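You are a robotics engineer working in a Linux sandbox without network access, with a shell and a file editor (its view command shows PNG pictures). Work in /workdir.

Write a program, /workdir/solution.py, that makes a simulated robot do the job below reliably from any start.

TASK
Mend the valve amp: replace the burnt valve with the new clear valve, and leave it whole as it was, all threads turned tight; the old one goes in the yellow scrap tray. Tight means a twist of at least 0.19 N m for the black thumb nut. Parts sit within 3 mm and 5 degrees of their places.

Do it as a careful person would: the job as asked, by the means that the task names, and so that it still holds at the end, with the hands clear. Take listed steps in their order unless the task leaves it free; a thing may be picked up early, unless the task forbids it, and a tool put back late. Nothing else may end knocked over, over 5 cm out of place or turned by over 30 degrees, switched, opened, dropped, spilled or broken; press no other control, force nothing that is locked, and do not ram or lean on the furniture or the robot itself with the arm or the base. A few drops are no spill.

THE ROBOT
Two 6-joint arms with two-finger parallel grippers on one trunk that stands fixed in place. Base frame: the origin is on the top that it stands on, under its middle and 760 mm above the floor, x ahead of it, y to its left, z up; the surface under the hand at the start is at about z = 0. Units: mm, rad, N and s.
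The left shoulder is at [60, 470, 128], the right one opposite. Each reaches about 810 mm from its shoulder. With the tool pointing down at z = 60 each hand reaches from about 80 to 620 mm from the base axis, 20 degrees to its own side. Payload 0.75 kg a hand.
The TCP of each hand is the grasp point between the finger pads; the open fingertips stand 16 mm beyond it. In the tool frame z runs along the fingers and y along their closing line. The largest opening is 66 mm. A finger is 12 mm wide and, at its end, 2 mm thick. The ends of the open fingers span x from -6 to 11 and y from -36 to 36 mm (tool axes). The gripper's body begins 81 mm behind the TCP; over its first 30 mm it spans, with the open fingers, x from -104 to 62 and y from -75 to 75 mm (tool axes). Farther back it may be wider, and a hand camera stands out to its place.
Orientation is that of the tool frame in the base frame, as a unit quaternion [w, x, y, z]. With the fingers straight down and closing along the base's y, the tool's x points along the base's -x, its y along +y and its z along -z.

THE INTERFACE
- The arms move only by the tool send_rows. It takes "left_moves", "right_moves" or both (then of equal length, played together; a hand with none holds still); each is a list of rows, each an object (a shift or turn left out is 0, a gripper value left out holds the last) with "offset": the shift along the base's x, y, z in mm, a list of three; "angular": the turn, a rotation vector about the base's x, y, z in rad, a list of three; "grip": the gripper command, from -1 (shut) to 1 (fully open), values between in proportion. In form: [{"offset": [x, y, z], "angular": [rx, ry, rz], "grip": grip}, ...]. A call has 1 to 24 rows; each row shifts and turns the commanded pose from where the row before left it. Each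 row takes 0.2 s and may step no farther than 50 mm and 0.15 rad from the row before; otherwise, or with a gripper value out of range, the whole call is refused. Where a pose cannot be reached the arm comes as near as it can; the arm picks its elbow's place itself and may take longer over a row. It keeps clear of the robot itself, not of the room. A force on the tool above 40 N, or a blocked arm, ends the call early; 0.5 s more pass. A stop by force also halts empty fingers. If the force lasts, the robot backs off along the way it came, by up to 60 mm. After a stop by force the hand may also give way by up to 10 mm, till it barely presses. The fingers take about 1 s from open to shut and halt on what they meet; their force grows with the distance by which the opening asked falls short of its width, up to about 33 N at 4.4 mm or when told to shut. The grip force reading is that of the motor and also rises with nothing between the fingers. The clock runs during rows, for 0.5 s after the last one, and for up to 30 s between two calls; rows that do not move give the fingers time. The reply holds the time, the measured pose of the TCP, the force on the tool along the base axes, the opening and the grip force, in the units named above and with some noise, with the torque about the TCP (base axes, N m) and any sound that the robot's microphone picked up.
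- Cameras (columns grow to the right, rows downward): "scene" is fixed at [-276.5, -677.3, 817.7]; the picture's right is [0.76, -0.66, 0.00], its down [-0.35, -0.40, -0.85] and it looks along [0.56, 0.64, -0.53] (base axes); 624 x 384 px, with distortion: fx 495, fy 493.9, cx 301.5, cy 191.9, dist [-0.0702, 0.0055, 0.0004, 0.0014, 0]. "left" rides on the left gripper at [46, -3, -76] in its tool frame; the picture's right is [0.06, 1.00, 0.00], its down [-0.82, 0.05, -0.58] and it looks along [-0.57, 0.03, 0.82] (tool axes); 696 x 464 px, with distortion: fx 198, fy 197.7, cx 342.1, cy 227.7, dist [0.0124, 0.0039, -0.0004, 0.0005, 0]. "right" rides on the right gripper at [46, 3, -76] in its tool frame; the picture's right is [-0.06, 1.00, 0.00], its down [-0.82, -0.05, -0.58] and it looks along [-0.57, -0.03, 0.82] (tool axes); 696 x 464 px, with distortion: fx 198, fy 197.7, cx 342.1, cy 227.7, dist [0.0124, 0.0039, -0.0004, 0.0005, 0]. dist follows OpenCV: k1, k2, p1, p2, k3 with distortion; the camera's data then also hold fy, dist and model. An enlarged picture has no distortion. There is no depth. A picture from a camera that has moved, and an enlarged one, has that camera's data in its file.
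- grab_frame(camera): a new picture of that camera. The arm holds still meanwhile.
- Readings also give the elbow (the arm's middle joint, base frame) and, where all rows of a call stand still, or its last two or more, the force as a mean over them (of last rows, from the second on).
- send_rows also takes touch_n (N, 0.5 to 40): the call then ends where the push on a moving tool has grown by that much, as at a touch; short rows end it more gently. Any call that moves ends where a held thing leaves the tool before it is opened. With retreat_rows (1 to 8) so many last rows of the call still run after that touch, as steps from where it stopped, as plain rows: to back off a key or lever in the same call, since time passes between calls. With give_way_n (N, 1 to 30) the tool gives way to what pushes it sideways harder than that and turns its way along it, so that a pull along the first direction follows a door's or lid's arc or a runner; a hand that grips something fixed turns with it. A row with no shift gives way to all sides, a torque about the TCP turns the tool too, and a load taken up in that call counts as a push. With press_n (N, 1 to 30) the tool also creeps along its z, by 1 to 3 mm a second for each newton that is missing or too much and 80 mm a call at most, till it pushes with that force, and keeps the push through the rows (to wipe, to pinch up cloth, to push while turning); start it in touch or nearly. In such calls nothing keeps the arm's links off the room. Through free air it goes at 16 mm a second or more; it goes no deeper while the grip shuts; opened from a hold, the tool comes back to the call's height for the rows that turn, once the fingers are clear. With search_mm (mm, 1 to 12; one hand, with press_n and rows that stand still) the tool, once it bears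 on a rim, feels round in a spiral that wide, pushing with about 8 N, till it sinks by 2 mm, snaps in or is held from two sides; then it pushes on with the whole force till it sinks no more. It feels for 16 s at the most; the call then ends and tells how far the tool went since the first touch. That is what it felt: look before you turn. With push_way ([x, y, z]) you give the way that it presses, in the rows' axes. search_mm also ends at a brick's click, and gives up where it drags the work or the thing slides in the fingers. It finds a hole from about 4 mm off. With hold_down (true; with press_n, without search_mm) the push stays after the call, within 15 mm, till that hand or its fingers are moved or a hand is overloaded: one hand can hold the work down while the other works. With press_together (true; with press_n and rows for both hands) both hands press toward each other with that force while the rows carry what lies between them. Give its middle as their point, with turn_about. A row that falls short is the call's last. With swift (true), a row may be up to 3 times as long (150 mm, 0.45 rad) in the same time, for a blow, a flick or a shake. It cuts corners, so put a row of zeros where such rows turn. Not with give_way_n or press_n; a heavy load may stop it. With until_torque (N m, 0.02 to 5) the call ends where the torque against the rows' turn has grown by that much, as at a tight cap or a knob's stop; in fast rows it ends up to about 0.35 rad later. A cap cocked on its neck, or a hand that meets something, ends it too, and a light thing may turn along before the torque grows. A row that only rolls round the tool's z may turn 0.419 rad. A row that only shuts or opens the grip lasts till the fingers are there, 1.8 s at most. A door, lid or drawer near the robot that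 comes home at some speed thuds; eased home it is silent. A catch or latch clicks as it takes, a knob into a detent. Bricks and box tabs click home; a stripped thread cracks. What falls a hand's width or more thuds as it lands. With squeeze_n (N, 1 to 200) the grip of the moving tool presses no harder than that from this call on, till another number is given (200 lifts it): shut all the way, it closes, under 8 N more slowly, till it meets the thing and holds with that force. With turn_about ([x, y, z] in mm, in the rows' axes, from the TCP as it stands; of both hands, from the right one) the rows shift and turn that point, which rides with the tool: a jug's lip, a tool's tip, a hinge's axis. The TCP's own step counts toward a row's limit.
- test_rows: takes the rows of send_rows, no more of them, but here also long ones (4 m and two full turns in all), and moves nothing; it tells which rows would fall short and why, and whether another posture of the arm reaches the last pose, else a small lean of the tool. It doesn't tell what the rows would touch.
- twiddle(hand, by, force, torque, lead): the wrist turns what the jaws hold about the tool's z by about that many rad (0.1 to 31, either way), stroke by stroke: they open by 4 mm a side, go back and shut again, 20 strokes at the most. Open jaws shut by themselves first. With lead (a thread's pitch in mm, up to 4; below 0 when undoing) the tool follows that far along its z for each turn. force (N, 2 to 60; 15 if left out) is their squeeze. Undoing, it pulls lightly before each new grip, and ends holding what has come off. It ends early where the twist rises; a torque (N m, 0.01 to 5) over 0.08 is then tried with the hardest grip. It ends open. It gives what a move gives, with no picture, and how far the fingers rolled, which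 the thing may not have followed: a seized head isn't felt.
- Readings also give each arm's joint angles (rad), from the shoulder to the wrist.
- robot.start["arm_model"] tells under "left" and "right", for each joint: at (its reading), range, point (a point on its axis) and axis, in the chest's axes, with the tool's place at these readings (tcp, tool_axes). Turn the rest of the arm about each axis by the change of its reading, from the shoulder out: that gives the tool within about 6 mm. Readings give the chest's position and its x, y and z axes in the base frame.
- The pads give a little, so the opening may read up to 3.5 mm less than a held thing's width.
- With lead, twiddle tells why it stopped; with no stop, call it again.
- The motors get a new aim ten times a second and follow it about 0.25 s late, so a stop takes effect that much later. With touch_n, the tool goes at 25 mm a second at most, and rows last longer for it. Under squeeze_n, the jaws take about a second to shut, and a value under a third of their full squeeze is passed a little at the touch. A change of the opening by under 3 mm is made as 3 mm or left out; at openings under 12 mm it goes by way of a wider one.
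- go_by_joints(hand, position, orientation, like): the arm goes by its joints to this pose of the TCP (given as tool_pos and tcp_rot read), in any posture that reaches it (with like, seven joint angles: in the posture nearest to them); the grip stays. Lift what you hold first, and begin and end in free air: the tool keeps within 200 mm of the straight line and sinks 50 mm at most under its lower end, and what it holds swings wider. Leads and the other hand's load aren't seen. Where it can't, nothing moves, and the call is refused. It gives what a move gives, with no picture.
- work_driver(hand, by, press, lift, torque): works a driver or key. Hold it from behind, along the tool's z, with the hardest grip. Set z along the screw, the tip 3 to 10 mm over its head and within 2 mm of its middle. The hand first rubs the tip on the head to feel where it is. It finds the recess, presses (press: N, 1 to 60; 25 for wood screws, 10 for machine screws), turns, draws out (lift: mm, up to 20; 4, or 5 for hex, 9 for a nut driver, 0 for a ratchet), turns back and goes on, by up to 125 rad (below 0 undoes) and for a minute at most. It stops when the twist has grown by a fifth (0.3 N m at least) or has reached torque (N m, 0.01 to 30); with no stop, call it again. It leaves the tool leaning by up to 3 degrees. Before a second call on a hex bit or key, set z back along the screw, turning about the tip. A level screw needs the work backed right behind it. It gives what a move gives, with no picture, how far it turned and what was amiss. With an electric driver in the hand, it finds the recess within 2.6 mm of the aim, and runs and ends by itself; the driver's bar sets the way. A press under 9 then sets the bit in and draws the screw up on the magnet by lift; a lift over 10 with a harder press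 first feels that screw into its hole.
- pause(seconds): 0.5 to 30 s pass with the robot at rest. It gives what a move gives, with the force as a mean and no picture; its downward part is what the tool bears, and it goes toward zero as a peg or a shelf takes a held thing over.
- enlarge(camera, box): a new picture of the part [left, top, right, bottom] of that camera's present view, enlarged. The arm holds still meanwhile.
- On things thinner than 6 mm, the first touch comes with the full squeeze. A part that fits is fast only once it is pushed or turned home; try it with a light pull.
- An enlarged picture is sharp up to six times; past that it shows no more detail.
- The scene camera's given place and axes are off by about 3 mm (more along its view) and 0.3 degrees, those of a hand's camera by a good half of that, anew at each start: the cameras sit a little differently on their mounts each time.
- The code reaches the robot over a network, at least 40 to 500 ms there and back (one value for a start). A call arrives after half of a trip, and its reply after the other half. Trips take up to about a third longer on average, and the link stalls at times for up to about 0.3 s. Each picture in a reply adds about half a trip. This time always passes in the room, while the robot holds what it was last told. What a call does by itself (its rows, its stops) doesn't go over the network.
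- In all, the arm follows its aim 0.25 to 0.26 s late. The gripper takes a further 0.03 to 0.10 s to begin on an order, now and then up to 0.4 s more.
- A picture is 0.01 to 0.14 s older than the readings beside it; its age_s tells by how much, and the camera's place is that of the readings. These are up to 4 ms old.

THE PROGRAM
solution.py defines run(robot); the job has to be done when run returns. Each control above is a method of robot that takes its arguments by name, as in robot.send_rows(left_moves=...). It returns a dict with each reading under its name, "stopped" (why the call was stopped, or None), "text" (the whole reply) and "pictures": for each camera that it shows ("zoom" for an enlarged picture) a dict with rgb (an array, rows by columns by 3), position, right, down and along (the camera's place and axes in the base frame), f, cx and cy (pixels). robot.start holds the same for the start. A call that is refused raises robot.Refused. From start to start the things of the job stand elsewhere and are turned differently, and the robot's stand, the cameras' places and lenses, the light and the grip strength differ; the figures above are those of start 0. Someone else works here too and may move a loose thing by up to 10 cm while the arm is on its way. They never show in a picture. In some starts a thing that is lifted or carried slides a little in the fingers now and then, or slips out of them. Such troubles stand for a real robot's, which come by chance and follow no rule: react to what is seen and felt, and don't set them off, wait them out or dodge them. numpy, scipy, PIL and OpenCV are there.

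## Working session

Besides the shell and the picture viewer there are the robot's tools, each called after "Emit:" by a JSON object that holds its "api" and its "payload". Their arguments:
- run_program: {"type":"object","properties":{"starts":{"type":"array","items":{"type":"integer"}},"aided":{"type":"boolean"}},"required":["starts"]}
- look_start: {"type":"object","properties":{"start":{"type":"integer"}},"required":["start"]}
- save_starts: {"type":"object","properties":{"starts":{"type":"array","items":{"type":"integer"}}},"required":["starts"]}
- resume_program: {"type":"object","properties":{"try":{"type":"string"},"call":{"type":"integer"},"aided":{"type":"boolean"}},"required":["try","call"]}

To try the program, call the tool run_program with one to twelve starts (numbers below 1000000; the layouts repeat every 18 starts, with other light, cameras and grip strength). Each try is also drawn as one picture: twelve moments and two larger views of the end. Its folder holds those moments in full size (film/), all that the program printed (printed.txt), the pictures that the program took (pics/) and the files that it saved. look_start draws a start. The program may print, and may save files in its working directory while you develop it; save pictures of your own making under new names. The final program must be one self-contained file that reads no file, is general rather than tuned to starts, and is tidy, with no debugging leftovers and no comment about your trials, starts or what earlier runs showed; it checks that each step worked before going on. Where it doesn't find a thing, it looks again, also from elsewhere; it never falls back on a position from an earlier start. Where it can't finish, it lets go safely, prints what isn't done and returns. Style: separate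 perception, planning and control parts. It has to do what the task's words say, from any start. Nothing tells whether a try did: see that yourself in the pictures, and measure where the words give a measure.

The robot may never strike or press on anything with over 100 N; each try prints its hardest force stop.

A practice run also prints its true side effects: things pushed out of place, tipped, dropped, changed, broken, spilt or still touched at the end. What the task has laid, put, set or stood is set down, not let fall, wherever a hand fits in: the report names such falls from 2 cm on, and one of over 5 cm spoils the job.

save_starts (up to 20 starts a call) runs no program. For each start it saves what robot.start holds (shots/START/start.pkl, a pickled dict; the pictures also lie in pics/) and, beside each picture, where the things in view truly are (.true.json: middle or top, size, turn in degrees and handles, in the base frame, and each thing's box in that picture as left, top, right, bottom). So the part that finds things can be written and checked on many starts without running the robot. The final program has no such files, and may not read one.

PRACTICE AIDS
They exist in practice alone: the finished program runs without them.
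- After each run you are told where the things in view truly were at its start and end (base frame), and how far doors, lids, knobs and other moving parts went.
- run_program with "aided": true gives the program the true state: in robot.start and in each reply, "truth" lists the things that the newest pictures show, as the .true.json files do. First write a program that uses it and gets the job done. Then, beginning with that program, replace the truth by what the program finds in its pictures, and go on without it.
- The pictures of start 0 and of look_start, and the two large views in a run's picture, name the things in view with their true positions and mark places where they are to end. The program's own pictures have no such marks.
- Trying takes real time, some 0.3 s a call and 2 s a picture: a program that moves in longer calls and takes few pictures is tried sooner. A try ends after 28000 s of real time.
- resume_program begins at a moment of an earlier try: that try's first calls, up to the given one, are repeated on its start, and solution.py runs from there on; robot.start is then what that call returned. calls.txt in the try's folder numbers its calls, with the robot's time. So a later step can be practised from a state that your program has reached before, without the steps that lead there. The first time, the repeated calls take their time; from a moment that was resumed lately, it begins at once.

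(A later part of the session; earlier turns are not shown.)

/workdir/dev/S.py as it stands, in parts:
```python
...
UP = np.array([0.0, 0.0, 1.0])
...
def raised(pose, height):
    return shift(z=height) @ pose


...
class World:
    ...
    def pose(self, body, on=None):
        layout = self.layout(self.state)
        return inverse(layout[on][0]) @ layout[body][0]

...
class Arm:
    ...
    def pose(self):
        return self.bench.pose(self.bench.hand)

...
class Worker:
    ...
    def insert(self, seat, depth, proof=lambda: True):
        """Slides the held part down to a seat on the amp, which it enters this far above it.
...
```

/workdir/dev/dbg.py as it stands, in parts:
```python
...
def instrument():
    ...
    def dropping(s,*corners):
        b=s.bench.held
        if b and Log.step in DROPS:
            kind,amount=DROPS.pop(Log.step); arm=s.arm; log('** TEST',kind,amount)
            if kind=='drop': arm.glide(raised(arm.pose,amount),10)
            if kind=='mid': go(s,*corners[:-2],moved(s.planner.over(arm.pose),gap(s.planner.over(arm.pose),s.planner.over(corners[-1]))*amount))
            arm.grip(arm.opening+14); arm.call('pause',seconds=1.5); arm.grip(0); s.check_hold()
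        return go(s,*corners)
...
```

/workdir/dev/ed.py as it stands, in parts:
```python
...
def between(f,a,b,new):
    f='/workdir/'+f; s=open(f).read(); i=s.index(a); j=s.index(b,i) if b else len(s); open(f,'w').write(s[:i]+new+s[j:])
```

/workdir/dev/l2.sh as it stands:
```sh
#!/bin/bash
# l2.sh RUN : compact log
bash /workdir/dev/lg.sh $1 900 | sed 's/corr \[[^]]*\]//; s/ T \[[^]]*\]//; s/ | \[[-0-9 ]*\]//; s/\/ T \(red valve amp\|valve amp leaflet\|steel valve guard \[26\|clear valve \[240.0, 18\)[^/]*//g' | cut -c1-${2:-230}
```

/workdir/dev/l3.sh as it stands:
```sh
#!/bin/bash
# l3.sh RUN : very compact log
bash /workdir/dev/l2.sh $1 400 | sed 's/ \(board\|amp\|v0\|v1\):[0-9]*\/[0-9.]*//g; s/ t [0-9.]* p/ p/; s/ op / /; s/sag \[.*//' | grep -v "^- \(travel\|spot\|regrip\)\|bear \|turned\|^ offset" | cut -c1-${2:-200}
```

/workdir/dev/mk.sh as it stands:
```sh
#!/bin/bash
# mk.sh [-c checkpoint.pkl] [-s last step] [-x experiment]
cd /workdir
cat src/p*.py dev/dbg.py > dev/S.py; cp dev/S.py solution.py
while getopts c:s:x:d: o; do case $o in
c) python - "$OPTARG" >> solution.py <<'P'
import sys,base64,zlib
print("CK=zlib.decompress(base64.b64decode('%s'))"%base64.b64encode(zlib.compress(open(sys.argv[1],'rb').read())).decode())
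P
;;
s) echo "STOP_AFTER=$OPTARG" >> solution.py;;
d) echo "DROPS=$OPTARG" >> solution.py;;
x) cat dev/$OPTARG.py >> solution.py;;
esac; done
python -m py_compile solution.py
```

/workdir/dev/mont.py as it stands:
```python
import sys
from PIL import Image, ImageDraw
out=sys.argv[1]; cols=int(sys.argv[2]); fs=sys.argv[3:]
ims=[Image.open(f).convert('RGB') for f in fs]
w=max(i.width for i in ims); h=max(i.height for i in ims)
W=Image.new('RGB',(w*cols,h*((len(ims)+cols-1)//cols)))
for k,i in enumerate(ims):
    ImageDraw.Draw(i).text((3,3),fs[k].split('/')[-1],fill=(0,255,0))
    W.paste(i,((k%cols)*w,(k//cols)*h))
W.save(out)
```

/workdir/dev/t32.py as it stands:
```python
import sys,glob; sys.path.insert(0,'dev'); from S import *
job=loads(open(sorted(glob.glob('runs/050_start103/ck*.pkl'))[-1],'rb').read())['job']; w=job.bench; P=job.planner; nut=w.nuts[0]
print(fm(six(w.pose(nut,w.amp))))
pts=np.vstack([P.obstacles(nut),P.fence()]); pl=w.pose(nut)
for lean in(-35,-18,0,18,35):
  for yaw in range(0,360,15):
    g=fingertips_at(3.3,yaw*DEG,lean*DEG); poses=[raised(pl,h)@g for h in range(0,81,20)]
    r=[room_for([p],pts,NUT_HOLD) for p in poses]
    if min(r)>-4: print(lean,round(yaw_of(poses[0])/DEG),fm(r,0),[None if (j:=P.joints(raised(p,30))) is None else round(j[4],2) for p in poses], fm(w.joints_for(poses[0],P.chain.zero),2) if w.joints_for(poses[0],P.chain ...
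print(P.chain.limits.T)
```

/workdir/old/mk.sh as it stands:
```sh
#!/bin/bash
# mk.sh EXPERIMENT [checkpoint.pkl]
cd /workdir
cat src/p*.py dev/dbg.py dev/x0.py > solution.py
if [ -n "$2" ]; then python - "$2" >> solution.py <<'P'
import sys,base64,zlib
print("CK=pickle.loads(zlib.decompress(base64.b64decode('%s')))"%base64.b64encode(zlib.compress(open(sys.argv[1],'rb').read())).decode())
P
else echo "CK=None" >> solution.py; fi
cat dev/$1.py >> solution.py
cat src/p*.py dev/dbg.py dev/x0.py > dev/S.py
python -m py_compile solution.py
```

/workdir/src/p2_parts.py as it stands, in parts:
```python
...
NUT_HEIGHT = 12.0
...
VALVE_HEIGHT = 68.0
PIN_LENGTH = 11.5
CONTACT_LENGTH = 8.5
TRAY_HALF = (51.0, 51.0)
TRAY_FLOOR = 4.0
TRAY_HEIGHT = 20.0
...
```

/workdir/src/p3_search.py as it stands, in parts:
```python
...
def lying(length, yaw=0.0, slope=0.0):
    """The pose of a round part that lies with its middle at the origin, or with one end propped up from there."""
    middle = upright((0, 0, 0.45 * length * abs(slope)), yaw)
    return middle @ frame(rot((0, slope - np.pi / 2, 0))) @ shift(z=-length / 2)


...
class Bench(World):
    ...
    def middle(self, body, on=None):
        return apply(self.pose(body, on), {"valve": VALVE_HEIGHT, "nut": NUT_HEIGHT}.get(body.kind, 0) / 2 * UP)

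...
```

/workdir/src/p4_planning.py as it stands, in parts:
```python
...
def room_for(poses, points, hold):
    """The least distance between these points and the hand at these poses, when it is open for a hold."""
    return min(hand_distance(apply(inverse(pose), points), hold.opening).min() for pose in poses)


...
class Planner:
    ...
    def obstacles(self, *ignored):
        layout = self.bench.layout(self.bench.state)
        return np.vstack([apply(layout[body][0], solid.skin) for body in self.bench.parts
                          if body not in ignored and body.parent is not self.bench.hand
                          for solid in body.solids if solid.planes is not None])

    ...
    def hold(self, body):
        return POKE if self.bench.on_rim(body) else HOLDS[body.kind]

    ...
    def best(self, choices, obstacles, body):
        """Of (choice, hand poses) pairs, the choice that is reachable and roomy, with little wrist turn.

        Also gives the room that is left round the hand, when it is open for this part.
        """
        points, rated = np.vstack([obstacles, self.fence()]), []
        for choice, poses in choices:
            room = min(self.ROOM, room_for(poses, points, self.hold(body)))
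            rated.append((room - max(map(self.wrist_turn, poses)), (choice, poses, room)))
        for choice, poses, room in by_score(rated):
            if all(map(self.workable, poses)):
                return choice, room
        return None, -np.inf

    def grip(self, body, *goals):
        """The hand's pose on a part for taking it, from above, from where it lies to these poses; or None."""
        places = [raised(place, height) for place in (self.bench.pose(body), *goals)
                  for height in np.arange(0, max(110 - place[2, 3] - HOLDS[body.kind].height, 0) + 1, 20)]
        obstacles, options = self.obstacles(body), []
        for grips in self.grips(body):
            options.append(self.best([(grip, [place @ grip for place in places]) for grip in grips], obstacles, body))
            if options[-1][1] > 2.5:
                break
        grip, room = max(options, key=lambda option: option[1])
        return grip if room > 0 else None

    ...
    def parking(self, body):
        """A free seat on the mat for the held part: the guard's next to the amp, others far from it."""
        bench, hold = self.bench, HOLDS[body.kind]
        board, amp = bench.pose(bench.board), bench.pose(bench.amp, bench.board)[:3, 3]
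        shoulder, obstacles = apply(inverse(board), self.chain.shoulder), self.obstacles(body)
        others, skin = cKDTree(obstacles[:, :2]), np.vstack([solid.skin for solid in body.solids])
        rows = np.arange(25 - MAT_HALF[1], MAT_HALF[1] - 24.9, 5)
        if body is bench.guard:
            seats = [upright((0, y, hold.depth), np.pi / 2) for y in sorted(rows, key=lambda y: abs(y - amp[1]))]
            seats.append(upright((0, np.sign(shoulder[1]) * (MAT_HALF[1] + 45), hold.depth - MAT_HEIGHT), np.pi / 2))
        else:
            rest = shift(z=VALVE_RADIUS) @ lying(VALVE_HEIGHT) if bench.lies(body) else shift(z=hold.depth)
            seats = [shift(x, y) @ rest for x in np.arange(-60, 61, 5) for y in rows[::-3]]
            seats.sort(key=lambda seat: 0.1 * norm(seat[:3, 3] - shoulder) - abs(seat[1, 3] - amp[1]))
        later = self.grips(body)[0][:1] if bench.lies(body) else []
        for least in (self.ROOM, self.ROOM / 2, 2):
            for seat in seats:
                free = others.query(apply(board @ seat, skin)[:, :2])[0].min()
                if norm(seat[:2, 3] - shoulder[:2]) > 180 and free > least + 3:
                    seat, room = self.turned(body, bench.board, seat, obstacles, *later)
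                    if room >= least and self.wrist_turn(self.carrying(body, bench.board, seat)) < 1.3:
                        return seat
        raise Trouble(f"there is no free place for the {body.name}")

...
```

```bash
cd /workdir && bash dev/l3.sh 051_start103 190 | grep -v "not shown" | head -30; sed -i 's/050_start103/051_start103/; s/(-35,-18,0,18,35)/(-36,-27,-18,0,18,27,36)/' dev/t32.py; python dev/t32.py | sed 's/np.float64//g'
```

```text
== STEP 8 put the guard back call 311
#312 look guard:181/1.00 nut1:33/0.88 new:24/0.79 | hand [-16.2 6.4 317.9 -0.3 -0.1 0.4] 
 patches nut0 ['[341 -98 19]', '[271 -51 19]', '[228 199 69]', '[191 269 19]']
#318 7r [-20.6 -138.3 -42.9] -0.00 p [226.0 26.0 286.7] J6 1.180 F [-2.7 8.4 -4.3] 66.0 0.1
#319 look guard:158/0.99 nut1:34/0.94 new:28/0.75 | hand [-39.2 -128.1 277.0 0.2 -4.8 0.1] 
 confirm True [261.6 30.1 12.1 -0.5 0.3 0.0] mid [261.6 30.1 18.1] / T black thumb nut [235.0, 421.0, 17.0] -122.0 0 / T black thumb nut [244.0, 22.0, 17.0] 21.0 0
- reach
!! TROUBLE Trouble the hand can't get at the thumb nut
- retreat
#321 go_by_joints p [226.1 25.1 282.5] J6 1.180 F [-0.3 1.3 0.9] 66.0 0.0 
- survey
#322 1r [0.0 0.0 0.0] 0.00 g66 p [226.1 25.1 282.5] J6 1.180 F [-0.4 0.0 1.4] 66.0 0.0
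#323 7r [16.5 137.1 53.7] -0.00 p [244.5 159.2 331.2] J6 1.000 F [3.0 -4.9 3.7] 66.0 0.0
 discover True [278.5 159.4 11.0 0.0 -0.1 1.9] [0.0 -0.2 -0.1 0.0 -0.0 -0.0] [-1.4 -0.2 0.2 -1.8 -1.1 1.5]
== STEP 8 put the guard back call 324
#325 look guard:181/1.00 nut1:33/0.88 new:23/0.78 | hand [-19.1 6.2 320.6 -0.2 -0.3 -0.0] 
 patches nut0 ['[343 -98 19]', '[256 47 69]', '[271 -50 19]', '[243 -3 19]']
#331 7r [-16.6 -135.7 -46.4] 0.00 p [225.9 27.5 284.9] J6 1.176 F [-3.2 6.7 -4.4] 66.0 0.1
#332 look guard:158/0.97 nut1:34/0.94 new:30/0.80 | hand [-39.3 -126.6 274.9 0.1 -4.6 -0.3] 
 confirm True [262.2 30.2 11.4 -0.8 -0.4 0.1] mid [262.1 30.3 17.4] / T black thumb nut [235.0, 421.0, 17.0] -122.0 0 / T black thumb nut [244.0, 22.0, 17.0] 21.0 0
- reach
!! TROUBLE Trouble the hand can't get at the thumb nut
- retreat
#334 go_by_joints p [226.2 26.8 280.0] J6 1.176 F [-1.1 1.2 0.5] 66.0 0.1 
- survey
#335 1r [0.0 0.0 0.0] 0.00 g66 p [226.2 26.8 280.0] J6 1.176 F [-0.3 1.8 0.5] 66.0 0.1
#336 7r [18.9 135.0 57.5] 0.01 p [247.9 159.3 333.1] J6 0.993 F [2.4 -5.0 3.8] 66.0 0.0
 discover True [278.7 159.6 11.0 0.0 -0.1 2.0] [0.0 -0.2 -0.1 0.0 -0.0 -0.0] [-1.4 -0.2 0.2 -1.8 -1.1 1.5]
== STEP 8 put the guard back call 337
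[-21.0 -128.5 0.4 -0.7 -0.3 -1.9]
-36 -120 [-3 -3 -0 12 14] [(1.85), (1.9), (1.95), (2.01), (2.07)] [1.35 0.90 0.92 -0.40 1.79 -0.78]
-36 -105 [-0 -0 2 17 18] [(2.04), (2.1), None, None, None] [1.30 1.01 0.70 -0.31 1.97 -0.62]
-36 -90 [5 5 6 21 21] [None, None, None, None, None] [1.25 1.14 0.46 -0.20 2.14 -0.43]
-36 -75 [1 1 3 18 20] [None, None, None, None, None] None
-36 -60 [-2 -2 0 14 18] [None, None, None, None, None] None
-27 -105 [-0 -0 1 12 19] [(1.82), (1.87), (1.93), (2.0), (2.07)] [1.27 0.87 0.93 -0.22 1.75 -0.60]
-27 -90 [1 2 3 13 22] [(1.92), (1.98), (2.05), None, None] [1.24 0.92 0.82 -0.13 1.84 -0.39]
-27 -75 [1 1 2 14 22] [(1.98), (2.05), None, None, None] [1.19 0.96 0.76 -0.04 1.90 -0.17]
36 60 [-3 -3 -0 12 14] [(1.85), (1.9), (1.95), (2.01), (2.07)] [1.35 0.90 0.92 -0.40 1.79 2.36]
36 75 [-0 -0 2 17 18] [(2.04), (2.1), None, None, None] [1.30 1.02 0.70 -0.31 1.96 2.52]
36 90 [1 5 6 21 21] [None, None, None, None, None] [1.25 1.14 0.46 -0.20 2.14 2.71]
36 105 [1 1 3 18 20] [None, None, None, None, None] None
36 120 [-2 -2 0 14 18] [None, None, None, None, None] None
[[-3.05 -1.82  0.03 -3.05 -1.83 -3.05]
 [ 3.05  1.22  3.11  3.05  2.2   3.05]]
```

```bash
cd /workdir && python - <<'E'
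import sys; sys.path.insert(0,'dev'); from ed import *
P='src/p4_planning.py'
sub(P,'''        Also gives the room that is left round the hand, when it is open for this part.''','''        Also gives the room that is left round the hand as it comes down to these poses, open for this part.''')
sub(P,'''            room = min(self.ROOM, room_for(poses, points, self.hold(body)))''','''            descent = [raised(pose, height) for pose in poses for height in np.arange(0, max(111 - pose[2, 3], 1), 20)]
            room = min(self.ROOM, room_for(descent, points, self.hold(body)))''')
between(P,'        places = [raised(place','        for grips in self.grips','''        places, obstacles, options = [self.bench.pose(body), *goals], self.obstacles(body), []
''')
E
bash dev/mk.sh -c runs/050_start103/ck311.pkl -s 8; awk 'length>120{print FILENAME": "FNR}' src/*.py; python dev/t29.py | cut -c1-230
```

```text
(0, 0, 0) (0, 0, 0) nut0 r5 y-60 [-45 270] nut1 r5 y-45 [-5 270] guard r12 y-90 [0 190] v0 r12 y-60 lay 20/-97 new r12 y-60 guard r12 y-90 s12 nut0 r12 y-60 s11 nut1 r12 y-45 s11 1s
(30, -4, -2) (0, 0, 0) nut0 r5 y-60 [-45 270] nut1 r5 y-45 [-5 270] guard r12 y-90 [0 185] v0 r12 y-60 lay 20/-97 new r12 y-60 guard r12 y-90 s12 nut0 r12 y-60 s11 nut1 r12 y-45 s11 1s
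(-50, 0, 10) (0, 0, 0) nut0 r5 y-75 [-45 270] nut1 r5 y-75 [-5 270] guard r12 y-90 [0 200] v0 r12 y-75 lay 20/-97 new r12 y-75 guard r12 y-90 s12 nut0 r12 y-75 s11 nut1 r12 y-75 s11 1s
(0, 100, 0) (0, 0, 0) nut0 r5 y-60 [25 -150] nut1 r5 y-30 [-60 -120] guard r12 y-90 [0 340] v0 r12 y-60 lay 20/-97 new r12 y-60 guard r12 y-90 s12 nut0 r12 y-60 s11 nut1 r12 y-30 s11 3s
(0, 60, 15) (0, 0, 0) nut0 r5 y-75 [-45 270] nut1 r5 y-60 [-5 270] guard r12 y-90 [0 340] v0 r12 y-75 lay 20/-97 new r12 y-75 guard r12 y-90 s12 nut0 r12 y-75 s11 nut1 r12 y-60 s11 3s
(30, 40, -15) (0, 0, 0) nut0 r5 y-45 [-45 270] nut1 r5 y-15 [-5 270] guard r12 y-90 [0 340] v0 r12 y-45 lay 20/-97 new r12 y-60 guard r12 y-90 s12 nut0 r12 y-45 s11 nut1 r12 y-15 s11 3s
(0, -35, 0) (0, 0, 0) nut0 r5 y-60 [-45 270] nut1 r5 y-45 [-5 270] guard r12 y-90 [0 155] v0 r12 y-60 lay 20/-52 new r11 y-75 guard r12 y-90 s12 nut0 r12 y-60 s11 nut1 r12 y-45 s11 1s
(-100, 0, 0) (0, 0, 0) nut0 r5 y-75 [-45 270] nut1 r5 y-60 [-5 270] guard r12 y-90 [0 190] v0 r12 y-75 lay 20/-97 new r12 y-75 guard r12 y-90 s12 nut0 r12 y-75 s11 nut1 r12 y-60 s11 1s
(-70, 70, 0) (0, 0, 0) nut0 r5 y-75 [-45 270] nut1 r5 y-45 [-5 270] guard r12 y-90 [0 340] v0 r12 y-60 lay 20/-97 new r12 y-75 guard r12 y-90 s12 nut0 r12 y-75 s11 nut1 r12 y-45 s11 3s
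(-70, -30, 0) (0, 0, 0) nut0 r5 y-75 [-45 270] nut1 r5 y-60 [-5 270] guard r12 y-90 [0 160] v0 r12 y-75 lay 20/-97 new r12 y-75 guard r12 y-90 s12 nut0 r12 y-75 s11 nut1 r12 y-60 s11 1s
(0, 0, 0) (-100, 0, 0) nut0 r5 y-75 [50 255] nut1 r5 y-60 [-60 -270] guard r12 y-90 [0 180] v0 r12 y-75 lay 20/-91 new r12 y-75 guard r5 y-90 s12 nut0 r12 y-75 s11 nut1 r12 y-90 s11 1s
(0, 0, 0) (0, -60, 0) nut0 r5 y-60 [-60 270] nut1 r5 y-60 [-20 270] guard r12 y-90 [0 190] v0 r12 y-60 lay 40/-114 FAIL ('no grip', 'new valve', [-inf]) 1s
(0, 0, 0) (0, 100, 0) nut0 r5 y-60 [-45 270] nut1 r5 y-30 [-5 270] guard r12 y-90 [0 190] v0 r12 y-60 lay 20/-92 new r12 y-60 guard r12 y-90 s12 nut0 r12 y-60 s11 nut1 r12 y-30 s11 1s
(0, 0, 0) (-50, 50, 10) nut0 r5 y-75 [-60 -270] nut1 r5 y-60 [55 225] guard r12 y-90 FAIL there is no free place for the guard 1s
(0, 0, 0) (20, -40, -5) nut0 r5 y-60 [-60 270] nut1 r5 y-45 [-20 270] guard r12 y-90 [0 190] v0 r12 y-60 lay 30/-98 new r12 y-60 guard r12 y-90 s12 nut0 r12 y-60 s11 nut1 r12 y-45 s11 1s
```

Emit:
{"api": "resume_program", "payload": {"try": "050_start103", "call": 311, "aided": true}}

```text
start 103: the program ran to its end; ended at 465 s after 67 calls; force stops 0; side effects: none; picture: runs/052_start103/film.png
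truly, at the start (base frame, mm): red valve amp middle [258.0, 150.0, 88.0], turned -90.0 degrees; steel valve guard middle [240.0, 150.0, 146.0], turned -90.0 degrees; clear valve middle [240.0, 186.0, 103.0], turned -90.0 degrees; clear valve middle [220.0, -35.0, 54.0], turned -90.0 degrees; black thumb nut middle [240.0, 242.0, 158.0], turned -90.0 degrees; black thumb nut middle [240.0, 58.0, 158.0], turned -90.0 degrees; burnt valve middle [240.0, 114.0, 103.0], turned -90.0 degrees; amp scrap top [309.0, -82.0, 15.0], turned -90.0 degrees; music box lid middle [268.0, -630.0, 80.0], turned to -0.0 degrees (shut 0.0, open 100.0); coffee mill crank middle [490.0, -383.0, 101.0], turned to 0.0 degrees (shut 0.0, open 360.0); coffee bean jar middle [470.0, -470.0, 50.0], turned -90.0 degrees; music box crank middle [280.0, -657.0, 40.0], turned to 0.0 degrees (shut 0.0, open 360.0); music box middle [270.0, -630.0, 38.0], turned -90.0 degrees; valve amp leaflet middle [464.0, 356.0, 133.0], turned -90.0 degrees; coffee pot middle [270.0, -263.0, 45.0], turned 90.0 degrees; tea glass middle [450.0, -620.0, 43.0], turned 90.0 degrees
truly, at the end (base frame, mm): red valve amp middle [258.0, 150.0, 88.0], turned -90.0 degrees; steel valve guard middle [240.0, 150.0, 146.0], turned -90.0 degrees; clear valve middle [240.0, 186.0, 103.0], turned -90.0 degrees; clear valve middle [240.0, 114.0, 103.0], turned -90.0 degrees; black thumb nut middle [235.0, 421.0, 17.0], turned -122.0 degrees; black thumb nut middle [289.0, 420.0, 17.0], turned 173.0 degrees; burnt valve middle [310.0, -75.0, 31.0], turned -173.0 degrees; amp scrap top [310.0, -87.0, 15.0], turned -90.0 degrees; repair work board middle [265.0, 150.0, 13.0], turned -90.0 degrees; music box lid middle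 [268.0, -630.0, 80.0], turned to -0.0 degrees (shut 0.0, open 100.0); yellow scrap tray middle [310.0, -87.0, 22.0], turned -90.0 degrees; coffee mill crank middle [490.0, -383.0, 101.0], turned to 0.0 degrees (shut 0.0, open 360.0); valve amp leaflet middle [464.0, 356.0, 133.0], turned -90.0 degrees; coffee bean jar middle [470.0, -470.0, 50.0], turned -90.0 degrees; music box crank middle [280.0, -657.0, 40.0], turned to 0.0 degrees (shut 0.0, open 360.0); music box middle [270.0, -630.0, 38.0], turned -90.0 degrees
truly, parts that move: music box lid turns from 0 (shut) to 100 (open) degrees: -0 at the start, -0 to -0 on the way, -0 at the end; coffee mill crank turns from 0 (shut) to 360 (open) degrees: 0 at the start, 0 to 0 on the way, 0 at the end; music box crank turns from 0 (shut) to 360 (open) degrees: 0 at the start, 0 to 0 on the way, 0 at the end; soda stand head slides from 0 (shut) to 150 (open) mm: 0 at the start, 0 to 0 on the way, 0 at the end; soda siphon stand gas button slides from 0 (shut) to 6 (open) mm: -0 at the start, -0 to -0 on the way, -0 at the end
```

```bash
cd /workdir && cp -r src bak/src_v6 && bash dev/mk.sh -c runs/039_start115/ck189.pkl -s 7 -d "{6:('mid',0.15)}"
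```

```text
(no output)
```

Emit:
{"api": "resume_program", "payload": {"try": "039_start115", "call": 189, "aided": true}}

```text
start 115: the program ran to its end; ended at 403 s after 83 calls; force stops 0; side effects: none; picture: runs/053_start115/film.png
truly, at the start (base frame, mm): red valve amp middle [258.0, 150.0, 88.0], turned -90.0 degrees; steel valve guard middle [240.0, 150.0, 146.0], turned -90.0 degrees; clear valve middle [240.0, 186.0, 103.0], turned -90.0 degrees; clear valve middle [220.0, -35.0, 54.0], turned -90.0 degrees; black thumb nut middle [240.0, 242.0, 158.0], turned -90.0 degrees; black thumb nut middle [240.0, 58.0, 158.0], turned -90.0 degrees; burnt valve middle [240.0, 114.0, 103.0], turned -90.0 degrees; amp scrap top [309.0, -82.0, 15.0], turned -90.0 degrees; valve amp leaflet middle [464.0, 356.0, 133.0], turned -90.0 degrees; music box lid middle [268.0, -630.0, 80.0], turned to -0.0 degrees (shut 0.0, open 100.0); coffee mill crank middle [490.0, -383.0, 101.0], turned to 0.0 degrees (shut 0.0, open 360.0); coffee bean jar middle [470.0, -470.0, 50.0], turned -90.0 degrees; music box crank middle [280.0, -657.0, 40.0], turned to 0.0 degrees (shut 0.0, open 360.0); music box middle [270.0, -630.0, 38.0], turned -90.0 degrees; coffee pot middle [270.0, -263.0, 45.0], turned 90.0 degrees; tea glass middle [450.0, -620.0, 43.0], turned 90.0 degrees
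truly, at the end (base frame, mm): red valve amp middle [258.0, 150.0, 88.0], turned -90.0 degrees; steel valve guard middle [265.0, 344.0, 18.0], turned 0.0 degrees; clear valve middle [240.0, 186.0, 103.0], turned -90.0 degrees; clear valve middle [240.0, 114.0, 103.0], turned -91.0 degrees; black thumb nut middle [269.0, 421.0, 17.0], turned -105.0 degrees; black thumb nut middle [231.0, 419.0, 17.0], turned -93.0 degrees; burnt valve middle [307.0, -101.0, 33.0], turned -147.0 degrees; amp scrap top [309.0, -82.0, 15.0], turned -90.0 degrees; repair work board middle [265.0, 150.0, 13.0], turned -90.0 degrees; yellow scrap tray middle [309.0, -82.0, 22.0], turned -90.0 degrees; music box lid middle [268.0, -630.0, 80.0], turned to -0.0 degrees (shut 0.0, open 100.0); coffee mill crank middle [490.0, -383.0, 101.0], turned to 0.0 degrees (shut 0.0, open 360.0); coffee bean jar middle [470.0, -470.0, 50.0], turned -90.0 degrees; valve amp leaflet middle [464.0, 356.0, 133.0], turned -90.0 degrees; music box crank middle [280.0, -657.0, 40.0], turned to 0.0 degrees (shut 0.0, open 360.0); music box middle [270.0, -630.0, 38.0], turned -90.0 degrees
truly, parts that move: music box lid turns from 0 (shut) to 100 (open) degrees: -0 at the start, -0 to -0 on the way, -0 at the end; coffee mill crank turns from 0 (shut) to 360 (open) degrees: 0 at the start, 0 to 0 on the way, 0 at the end; music box crank turns from 0 (shut) to 360 (open) degrees: 0 at the start, 0 to 0 on the way, 0 at the end; soda stand head slides from 0 (shut) to 150 (open) mm: 0 at the start, 0 to 0 on the way, 0 at the end; soda siphon stand gas button slides from 0 (shut) to 6 (open) mm: -0 at the start, -0 to -0 on the way, -0 at the end
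Trouble: the burnt valve has left the fingers.
```

```bash
cd /workdir && bash dev/l3.sh 053_start115 190 | head -50
```

```text
== STEP 6 lay the burnt valve in the scrap tray call 189
** TEST mid 0.15
#190 4r [7.7 -28.7 67.9] -0.03 p [247.7 89.0 251.8] J6 0.031 F [-2.1 4.3 -2.4] 27.4 33.0
#191 1r [0.0 0.0 0.0] 0.00 g41 p [247.7 89.7 252.1] J6 0.031 F [-0.3 0.1 -0.3] 41.4 0.0 {'heard': 'thud'}
#192 pause p [247.6 89.9 252.1] J6 0.031 F [-1.1 1.9 -0.9] 41.4 0.1 
#193 1r [0.0 0.0 0.0] 0.00 g0 p [247.9 89.5 252.1] J6 0.031 F [0.0 -0.9 0.9] 0.0 17.1
!! TROUBLE Trouble the burnt valve has left the fingers
- retreat
#194 1r [0.0 0.0 0.0] 0.00 g16 p [247.3 90.4 252.1] J6 0.031 F [-2.5 3.2 -2.8] 15.8 0.0
#195 go_by_joints p [247.7 90.2 248.5] J6 0.031 F [0.3 -0.6 1.1] 15.8 0.2 
- survey
#196 1r [0.0 0.0 0.0] 0.00 g66 p [247.2 90.3 247.7] J6 0.031 F [0.4 -1.6 0.8] 65.5 0.0
#197 11r [-1.3 70.6 93.1] 1.06 p [245.6 156.5 332.0] J6 1.005 F [-0.4 -0.7 -2.1] 65.5 0.1
 discover True [272.6 154.8 12.4 0.0 0.0 0.7] [0.0 -0.3 -0.0 0.0 0.0 0.0] [-0.1 -0.1 0.3 -1.9 -1.4 0.8]
== STEP 6 lay the burnt valve in the scrap tray call 198
#199 look guard:181/1.00 nut0:32/0.94 nut1:33/0.88 new:20/0.70 | hand [-19.0 2.4 319.0 -0.3 -0.4 -0.5] 
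 not shown burnt 82/0.09
 patches burnt ['[272 53 78]', '[184 263 28]', '[269 -25 28]', '[271 420 28]']
 confirm True [277.6 84.6 78.8 68.3 -70.8 67.4] mid [276.3 50.6 78.4] / T clear valve [220.0, -35.0, 54.0] -90.0 0 / T burnt valve [262.0, 48.0, 76.0] 15.0 94
- reach
#202 2r [-0.3 -2.3 -5.9] -0.01 p [246.0 156.1 332.0] J6 1.007 F [1.8 -2.0 2.0] 65.5 0.0
#203 5r [0.0 0.0 0.0] 1.65 p [246.5 156.2 332.0] J6 2.644 F [2.1 -2.9 1.8] 65.5 0.0
#204 9r [19.5 -127.4 -195.7] -0.12 p [262.7 31.2 139.9] J6 2.651 F [0.8 -1.2 1.1] 65.5 0.1
#205 1r [0.0 0.0 0.0] 0.00 g46 p [262.4 31.0 137.6] J6 2.651 F [0.8 -1.0 1.3] 45.4 0.1
#206 look guard:21/0.62 nut1:33/0.52 burnt:59/0.59 new:19/0.74 | hand [-3.8 -123.9 124.4 20.7 -1.0 86.3] 
#207 look burnt:175/0.73 | hand [-3.7 -124.1 124.1 20.7 -1.0 86.4] 
#208 2r [-3.6 -3.5 -16.3] 0.00 p [262.1 28.7 123.4] J6 2.669 F [1.1 -1.3 2.0] 45.4 0.1
#209 7r [-0.8 -0.4 -39.7] 0.00 p [261.9 28.5 83.1] J6 2.690 F [0.6 -1.5 1.8] 45.4 0.1
#210 look nut1:13/0.69 burnt:94/0.79 new:69/0.88 | hand [-4.1 -126.3 69.8 21.6 -1.3 86.9] 
#211 2r [1.8 -2.4 4.7] -0.01 p [262.9 28.9 83.1] J6 2.690 F [-3.8 7.3 -1.3] 45.4 0.1
#212 2r [0.0 2.1 2.6] 0.00 p [261.7 28.6 83.0] J6 2.686 F [0.7 -1.8 0.8] 45.4 0.1
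 settled [0.1 0.2 0.3 0.2 -0.0 0.1] beside 0.26 
#213 1r [0.0 0.0 0.0] 0.00 g0 squeeze_n=200 p [261.6 29.3 83.4] J6 2.686 F [-1.4 1.8 -0.2] 27.4 32.5
- lift
#214 5r [0.9 -0.5 22.6] -0.00 p [262.1 29.8 94.3] J6 2.683 F [0.5 -2.1 -2.4] 27.4 33.1
#215 2r [0.2 1.2 15.9] 0.00 p [261.9 30.5 111.0] J6 2.674 F [0.5 -0.6 -2.2] 27.4 33.4
#216 look nut1:30/0.43 burnt:68/0.59 new:33/0.79 | hand [-4.4 -124.5 97.9 22.6 -1.1 87.0]  | held [-1.7 -73.1 94.6 69.1 -72.8 65.9] grip [5.8 0.1 51.3 0.1 70.1 -0.2] / T burnt valve [262.0, 
#217 5r [-4.4 6.3 133.5] 0.00 p [262.4 30.4 249.5] J6 2.665 F [5.1 -8.5 4.1] 27.4 33.3
#218 7r [0.0 0.0 0.0] -2.65 p [262.0 30.5 249.4] J6 -0.002 F [3.2 -8.7 3.5] 27.4 32.9
#219 9r [42.7 -98.3 -46.3] -0.04 p [301.7 -66.6 196.9] J6 -0.016 F [4.8 -10.0 1.9] 27.4 32.7
#220 look burnt:68/0.79 | hand [34.9 -222.0 186.0 -18.2 -8.1 -66.0]  | held [55.7 -269.0 180.1 -51.2 -78.9 -51.1] grip [5.9 0.2 51.4 0.1 70.0 -0.2] / T burnt valve [309.0, -93.0, 190.0] -154
 tray True [43.1 -241.8 0.1 -0.0 -0.0 1.4]
#221 12r [6.3 -8.0 -135.8] -0.39 p [310.1 -69.3 77.7] J6 -0.531 F [0.9 -1.4 0.2] 27.4 33.2
#222 look burnt:69/0.78 new:59/0.75 | hand [43.1 -224.3 65.7 -20.4 -1.0 -88.7]  | held [44.2 -275.8 59.9 -68.1 -70.2 -68.5] grip [5.8 0.2 51.4 0.1 69.6 -0.2] / T burnt valve [308.0, -98.0, 7
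#223 5r [4.0 1.5 -33.8] 0.01 p [309.1 -69.0 43.9] J6 -0.553 F [0.4 -0.7 1.0] 27.4 33.0
#224 5r [0.7 -0.2 -8.2] 0.00 p [310.2 -71.7 41.8] J6 -0.560 F [-0.1 0.2 5.3] 27.4 33.2
- release
#226 1r [0.0 0.0 0.0] 0.00 g46 p [309.2 -71.5 41.8] J6 -0.562 F [0.0 1.2 -0.1] 46.4 0.1
#227 8r [-1.2 0.4 67.0] -0.00 p [308.3 -72.6 95.8] J6 -0.529 F [-0.1 -0.6 -2.3] 46.4 0.1
```

```bash
cd /workdir && python - <<'E'
import sys; sys.path.insert(0,'dev'); from ed import *
P='src/p4_planning.py'; S='src/p3_search.py'; J='src/p6_job.py'
sub('src/p2_parts.py','CONTACT_LENGTH = 8.5\n','CONTACT_LENGTH = 8.5\nVALVE_MIDDLE = (VALVE_HEIGHT - PIN_LENGTH) / 2\n')
sub(S,'{"valve": VALVE_HEIGHT, "nut": NUT_HEIGHT}.get(body.kind, 0) / 2 * UP)','{"valve": VALVE_MIDDLE, "nut": NUT_HEIGHT / 2}.get(body.kind, 0) * UP)')
sub(J,'@ lying(VALVE_HEIGHT)','@ lying(2 * VALVE_MIDDLE)')
sub(P,'@ lying(VALVE_HEIGHT)','@ lying(2 * VALVE_MIDDLE)')
E
bash dev/mk.sh -c runs/039_start115/ck238.pkl -s 8 -d "{8:('mid',0.7)}"
```

```text
(no output)
```

Emit:
{"api": "resume_program", "payload": {"try": "039_start115", "call": 238, "aided": true}}

```text
start 115: the program ran to its end; ended at 426 s after 51 calls; force stops 0; side effects: none; picture: runs/054_start115/film.png
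truly, at the start (base frame, mm): red valve amp middle [258.0, 150.0, 88.0], turned -90.0 degrees; steel valve guard middle [240.0, 150.0, 146.0], turned -90.0 degrees; clear valve middle [240.0, 186.0, 103.0], turned -90.0 degrees; clear valve middle [220.0, -35.0, 54.0], turned -90.0 degrees; black thumb nut middle [240.0, 242.0, 158.0], turned -90.0 degrees; black thumb nut middle [240.0, 58.0, 158.0], turned -90.0 degrees; burnt valve middle [240.0, 114.0, 103.0], turned -90.0 degrees; amp scrap top [309.0, -82.0, 15.0], turned -90.0 degrees; valve amp leaflet middle [464.0, 356.0, 133.0], turned -90.0 degrees; music box lid middle [268.0, -630.0, 80.0], turned to -0.0 degrees (shut 0.0, open 100.0); coffee mill crank middle [490.0, -383.0, 101.0], turned to 0.0 degrees (shut 0.0, open 360.0); coffee bean jar middle [470.0, -470.0, 50.0], turned -90.0 degrees; music box crank middle [280.0, -657.0, 40.0], turned to 0.0 degrees (shut 0.0, open 360.0); music box middle [270.0, -630.0, 38.0], turned -90.0 degrees; coffee pot middle [270.0, -263.0, 45.0], turned 90.0 degrees; tea glass middle [450.0, -620.0, 43.0], turned 90.0 degrees
truly, at the end (base frame, mm): red valve amp middle [258.0, 150.0, 88.0], turned -90.0 degrees; steel valve guard middle [241.0, 150.0, 146.0], turned -90.0 degrees; clear valve middle [240.0, 186.0, 103.0], turned -90.0 degrees; clear valve middle [240.0, 114.0, 103.0], turned -89.0 degrees; black thumb nut middle [269.0, 421.0, 17.0], turned -105.0 degrees; black thumb nut middle [231.0, 419.0, 17.0], turned -93.0 degrees; burnt valve middle [313.0, -78.0, 31.0], turned 158.0 degrees; amp scrap top [309.0, -82.0, 15.0], turned -90.0 degrees; repair work board middle [265.0, 150.0, 13.0], turned -90.0 degrees; music box lid middle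 [268.0, -630.0, 80.0], turned to -0.0 degrees (shut 0.0, open 100.0); yellow scrap tray middle [309.0, -82.0, 22.0], turned -90.0 degrees; coffee mill crank middle [490.0, -383.0, 101.0], turned to 0.0 degrees (shut 0.0, open 360.0); valve amp leaflet middle [464.0, 356.0, 133.0], turned -90.0 degrees; coffee bean jar middle [470.0, -470.0, 50.0], turned -90.0 degrees; music box crank middle [280.0, -657.0, 40.0], turned to 0.0 degrees (shut 0.0, open 360.0); music box middle [270.0, -630.0, 38.0], turned -90.0 degrees
truly, parts that move: music box lid turns from 0 (shut) to 100 (open) degrees: -0 at the start, -0 to -0 on the way, -0 at the end; coffee mill crank turns from 0 (shut) to 360 (open) degrees: 0 at the start, 0 to 0 on the way, 0 at the end; music box crank turns from 0 (shut) to 360 (open) degrees: 0 at the start, 0 to 0 on the way, 0 at the end; soda stand head slides from 0 (shut) to 150 (open) mm: 0 at the start, 0 to 0 on the way, 0 at the end; soda siphon stand gas button slides from 0 (shut) to 6 (open) mm: -0 at the start, -0 to -0 on the way, -0 at the end
Trouble: the guard has left the fingers.
```

```bash
cd /workdir && bash dev/l3.sh 054_start115 190 | head -30
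```

```text
== STEP 8 put the guard back call 238
- reach
#239 17r [23.9 229.6 -135.3] 1.34 p [263.4 344.9 68.0] J6 0.525 F [0.4 -1.0 2.1] 46.4 0.0
#240 1r [0.0 0.0 0.0] 0.00 g66 p [263.3 345.0 65.9] J6 0.527 F [0.0 -0.1 1.5] 65.9 0.0
#241 look guard:350/1.00 nut0:52/0.87 nut1:14/0.79 | hand [-1.0 193.7 52.8 -0.1 0.0 0.3] 
#242 3r [1.0 0.9 -18.3] -0.01 p [264.5 345.6 48.2] J6 0.527 F [0.3 -0.1 1.5] 65.9 0.1
#243 3r [-0.7 -0.7 -17.9] 0.01 p [264.7 345.5 30.5] J6 0.529 F [-0.1 -0.7 2.2] 65.9 0.1
#244 look guard:439/0.99 nut0:63/0.89 | hand [0.0 193.9 17.5 0.1 -0.1 0.1] 
 settled [-0.2 -0.0 0.5 -0.1 0.1 0.2] beside 0.39 
#245 1r [0.0 0.0 0.0] 0.00 g0 squeeze_n=28 p [263.9 345.9 29.7] J6 0.529 F [0.8 0.8 4.0] 47.5 25.7
- lift
#246 2r [6.7 -4.0 14.3] -0.01 p [265.4 345.2 37.5] J6 0.531 F [0.0 0.5 -4.2] 47.5 26.1
#247 2r [0.6 -0.4 23.3] 0.00 p [266.5 344.3 60.6] J6 0.532 F [0.5 1.0 -4.6] 47.5 26.2
#248 look guard:431/0.98 nut0:54/0.89 nut1:22/0.82 | hand [2.5 193.0 47.6 0.2 -0.3 0.2]  | held [3.1 193.1 43.9 -0.5 -0.3 90.3] grip [-0.1 0.6 3.7 0.3 -0.3 -90.1] 
- insert
** TEST mid 0.7
#249 5r [-4.7 1.5 148.6] -0.02 p [265.9 343.7 206.8] J6 0.534 F [0.4 0.4 -4.0] 47.5 26.1
#250 1r [0.0 0.0 0.0] 0.00 g62 p [265.0 343.4 208.7] J6 0.534 F [0.0 -0.6 -1.9] 61.6 0.1 {'heard': 'thud'}
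#251 pause p [265.0 343.4 208.7] J6 0.534 F [-0.9 -0.7 -1.8] 61.6 0.1 
#252 1r [0.0 0.0 0.0] 0.00 g0 p [265.4 343.7 210.5] J6 0.532 F [0.6 -0.4 -1.5] 0.0 0.0
!! TROUBLE Trouble the guard has left the fingers
- retreat
#253 1r [0.0 0.0 0.0] 0.00 g16 p [265.1 343.2 210.5] J6 0.532 F [-1.8 -0.3 -1.5] 15.8 0.1
#254 go_by_joints p [265.0 343.3 209.7] J6 0.532 F [-0.2 0.3 1.5] 15.8 0.0 
- survey
#255 1r [0.0 0.0 0.0] 0.00 g66 p [264.7 343.6 208.2] J6 0.532 F [1.7 -0.9 0.9] 65.5 0.1
#256 10r [-17.6 -189.7 122.7] -0.02 p [247.2 153.9 326.4] J6 1.016 F [-1.9 4.3 -4.2] 65.5 0.0
 discover True [272.7 155.1 12.2 0.0 0.0 0.8] [0.1 -0.2 -0.0 0.0 0.0 -0.0] [-0.2 -0.1 0.3 -1.8 -1.5 0.8]
== STEP 8 put the guard back call 257
```

```bash
cd /workdir && sed -i 's/if b and Log.step in DROPS:/if b and Log.step in DROPS and len(corners)>1:/' dev/dbg.py && bash dev/mk.sh -c runs/039_start115/ck238.pkl -s 8 -d "{8:('mid',0.75)}"
```

```text
(no output)
```

Emit:
{"api": "resume_program", "payload": {"try": "039_start115", "call": 238, "aided": true}}

```text
start 115: the program ran to its end; ended at 754 s after 406 calls; force stops 0; side effects: none; picture: runs/055_start115/film.png
truly, at the start (base frame, mm): red valve amp middle [258.0, 150.0, 88.0], turned -90.0 degrees; steel valve guard middle [240.0, 150.0, 146.0], turned -90.0 degrees; clear valve middle [240.0, 186.0, 103.0], turned -90.0 degrees; clear valve middle [220.0, -35.0, 54.0], turned -90.0 degrees; black thumb nut middle [240.0, 242.0, 158.0], turned -90.0 degrees; black thumb nut middle [240.0, 58.0, 158.0], turned -90.0 degrees; burnt valve middle [240.0, 114.0, 103.0], turned -90.0 degrees; amp scrap top [309.0, -82.0, 15.0], turned -90.0 degrees; valve amp leaflet middle [464.0, 356.0, 133.0],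 turned -90.0 degrees; music box lid middle [268.0, -630.0, 80.0], turned to -0.0 degrees (shut 0.0, open 100.0); coffee mill crank middle [490.0, -383.0, 101.0], turned to 0.0 degrees (shut 0.0, open 360.0); coffee bean jar middle [470.0, -470.0, 50.0], turned -90.0 degrees; music box crank middle [280.0, -657.0, 40.0], turned to 0.0 degrees (shut 0.0, open 360.0); music box middle [270.0, -630.0, 38.0], turned -90.0 degrees; coffee pot middle [270.0, -263.0, 45.0], turned 90.0 degrees; tea glass middle [450.0, -620.0, 43.0], turned 90.0 degrees
truly, at the end (base frame, mm): red valve amp middle [258.0, 150.0, 88.0], turned -90.0 degrees; steel valve guard middle [280.0, 207.0, 85.0], turned -91.0 degrees; clear valve middle [240.0, 186.0, 103.0], turned -90.0 degrees; clear valve middle [240.0, 114.0, 103.0], turned -89.0 degrees; black thumb nut middle [269.0, 421.0, 17.0], turned -105.0 degrees; black thumb nut middle [231.0, 419.0, 17.0], turned -93.0 degrees; burnt valve middle [313.0, -78.0, 31.0], turned 158.0 degrees; amp scrap top [309.0, -82.0, 15.0], turned -90.0 degrees; music box lid middle [268.0, -630.0, 80.0], turned to -0.0 degrees (shut 0.0, open 100.0); coffee mill crank middle [490.0, -383.0, 101.0], turned to 0.0 degrees (shut 0.0, open 360.0); coffee bean jar middle [470.0, -470.0, 50.0], turned -90.0 degrees; music box crank middle [280.0, -657.0, 40.0], turned to 0.0 degrees (shut 0.0, open 360.0); music box middle [270.0, -630.0, 38.0], turned -90.0 degrees; coffee pot middle [270.0, -263.0, 45.0], turned 90.0 degrees; tea glass middle [450.0, -620.0, 43.0], turned 90.0 degrees; coffee mill middle [503.0, -290.0, 118.0], turned -90.0 degrees
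truly, parts that move: music box lid turns from 0 (shut) to 100 (open) degrees: -0 at the start, -0 to -0 on the way, -0 at the end; coffee mill crank turns from 0 (shut) to 360 (open) degrees: 0 at the start, 0 to 0 on the way, 0 at the end; music box crank turns from 0 (shut) to 360 (open) degrees: 0 at the start, 0 to 0 on the way, 0 at the end; soda stand head slides from 0 (shut) to 150 (open) mm: 0 at the start, 0 to 0 on the way, 0 at the end; soda siphon stand gas button slides from 0 (shut) to 6 (open) mm: -0 at the start, -0 to -0 on the way, -0 at the end
Trouble: the guard has left the fingers.
Trouble: the guard is nowhere to be seen.
Trouble: the guard is nowhere to be seen.
Trouble: the guard is nowhere to be seen.
Trouble: the guard is nowhere to be seen.
Not done: put the guard back; screw the first thumb nut tight; screw the second thumb nut tight; take the hand away.
```

```bash
cd /workdir && bash dev/l3.sh 055_start115 190 | sed -n '/TEST/,$p' | head -40
```

```text
** TEST mid 0.75
#251 6r [-21.3 -144.6 -4.5] -0.38 p [246.0 200.1 205.0] J6 -0.501 F [-3.0 3.1 -3.1] 47.5 25.2
#252 1r [0.0 0.0 0.0] 0.00 g62 p [246.5 199.8 205.5] J6 -0.501 F [-0.1 1.0 0.2] 61.6 0.1
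#253 pause p [246.5 199.8 205.5] J6 -0.501 F [-0.3 -0.3 -0.5] 61.6 0.0 
#254 1r [0.0 0.0 0.0] 0.00 g0 p [245.8 199.6 205.5] J6 -0.501 F [-1.3 1.3 0.0] 0.0 0.0
!! TROUBLE Trouble the guard has left the fingers
- retreat
#255 1r [0.0 0.0 0.0] 0.00 g16 p [246.0 200.2 205.5] J6 -0.501 F [-1.4 0.8 -0.7] 15.8 0.0
#256 1r [0.0 0.0 0.1] 0.00 p [246.3 199.7 206.0] J6 -0.503 F [-1.7 2.1 -2.6] 15.8 0.0
#257 go_by_joints p [246.3 199.8 204.4] J6 -0.503 F [0.1 -0.1 2.0] 15.8 0.1 
- survey
#258 1r [0.0 0.0 0.0] 0.00 g66 p [246.0 200.5 203.1] J6 -0.503 F [0.6 -0.3 1.9] 65.5 0.1
#259 2r [1.9 -0.7 12.4] -0.00 p [246.8 200.2 205.9] J6 -0.503 F [-0.1 -1.0 -1.9] 65.5 0.0
#260 4r [0.0 0.0 0.0] 1.52 p [246.6 199.9 208.2] J6 1.000 F [0.9 -0.3 -0.7] 65.5 0.0
#261 7r [-1.3 -42.2 119.2] -0.08 p [248.5 158.9 330.8] J6 1.011 F [-0.9 4.7 -3.3] 65.5 0.1
 discover True [272.7 155.1 12.2 0.0 0.0 0.8] [0.1 -0.2 -0.0 0.0 0.0 0.0] [-0.2 -0.1 0.3 -1.8 -1.4 0.8]
== STEP 8 put the guard back call 262
#263 look nut0:32/0.91 nut1:33/0.91 new:24/0.62 | hand [-16.2 4.8 317.7 -0.1 0.0 0.3] 
 not shown guard 298/0.01
 patches guard ['[360 177 153]', '[127 453 14]', '[299 331 25]', '[247 3 25]']
 not shown guard 496/0.22
 not shown guard 284/0.05
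 not shown guard 285/0.10
 not shown guard 169/0.04
#269 4r [5.4 47.1 -39.6] -0.00 p [253.4 201.0 291.0] J6 0.920 F [2.1 -3.1 1.6] 65.5 0.0
#270 look nut0:32/0.94 nut1:33/0.94 new:26/0.85 | hand [-10.4 47.7 277.8 -0.0 -0.3 -0.2] 
 not shown guard 358/0.01
 patches guard ['[342 192 153]', '[144 436 14]', '[329 6 25]', '[225 54 153]']
 not shown guard 610/0.18
 not shown guard 349/0.15
 not shown guard 164/0.12
 not shown guard 477/0.06
#276 4r [-31.9 -48.7 0.2] 0.00 p [220.8 156.8 291.7] J6 1.066 F [-1.7 4.2 -3.1] 65.5 0.1
#277 look nut0:33/0.94 nut1:34/0.88 new:27/0.70 | hand [-43.7 2.7 278.5 -0.3 -0.2 -0.4] 
 not shown guard 277/0.00
 patches guard ['[360 177 153]', '[117 448 14]', '[220 62 153]', '[277 363 25]']
 not shown guard 558/0.26
 not shown guard 311/0.05
 not shown guard 643/0.11
 not shown guard 297/0.04
```

```bash
cd /workdir && python dev/mont.py v/m.png 2 runs/055_start115/L270.png $(ls runs/055_start115/film/* | tail -1); ls runs/055_start115/film/ | tail -4
```

```text
08_640s.png
09_674s.png
10_748s.png
11_754s.png
```

View /workdir/v/m.png

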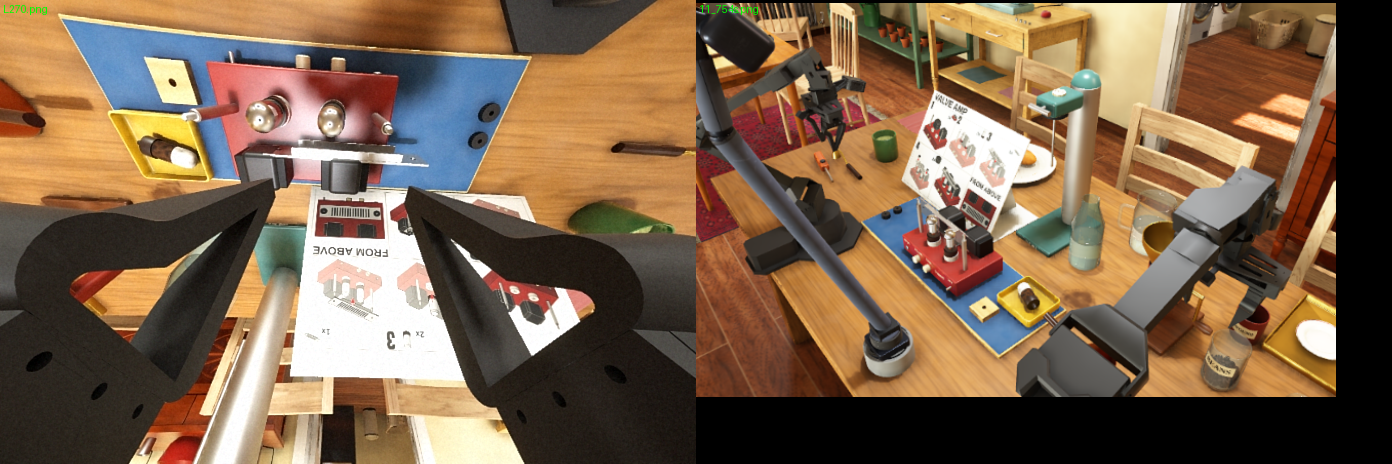

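```bash
cd /workdir && cat src/p*.py > solution.py && cat > dev/lint.py <<'E'
import ast,re,collections
s=open('/workdir/solution.py').read(); t=ast.parse(s)
used=collections.Counter()
for n in ast.walk(t):
    if isinstance(n,ast.Name) and isinstance(n.ctx,ast.Load): used[n.id]+=1
    if isinstance(n,ast.Attribute) and isinstance(n.ctx,ast.Load): used[n.attr]+=1
for n in ast.walk(t):
    if isinstance(n,(ast.FunctionDef,ast.ClassDef)) and not used[n.name] and not n.name.startswith('__'): print('unused def',n.name)
    if isinstance(n,ast.Attribute) and isinstance(n.ctx,ast.Store) and not used[n.attr]: print('unused attr',n.attr)
    if isinstance(n,ast.Name) and isinstance(n.ctx,ast.Store) and not used[n.id] and n.id!='_': print('unused name',n.id)
    if isinstance(n,(ast.Import,ast.ImportFrom)):
        for a in n.names:
            if not used[a.asname or a.name]: print('unused import',a.name)
    if isinstance(n,ast.FunctionDef):
        L={x.id for x in ast.walk(n) if isinstance(x,ast.Name) and isinstance(x.ctx,ast.Load)}
        for x in ast.walk(n):
            if isinstance(x,ast.Name) and isinstance(x.ctx,ast.Store) and x.id not in L and x.id!='_': print('unused local',n.name,x.id)
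        for a in n.args.args:
            if a.arg not in L and a.arg!='self': print('unused arg',n.name,a.arg)
import builtins,symtable
top=symtable.symtable(s,'x','exec'); G={x.get_name() for x in top.get_symbols() if x.is_assigned() or x.is_imported() or x.is_namespace()}
def walk(tb):
    for x in tb.get_symbols():
        if x.is_global() and x.is_referenced() and x.get_name() not in G and not hasattr(builtins,x.get_name()): print('undefined',tb.get_name(),x.get_name())
    for c in tb.get_children(): walk(c)
walk(top)
print(len(s.splitlines()),'lines; long:',[i+1 for i,l in enumerate(s.splitlines()) if len(l)>120])
E
python dev/lint.py; cp -r src bak/src_v7
```

```text
2018 lines; long: []
```

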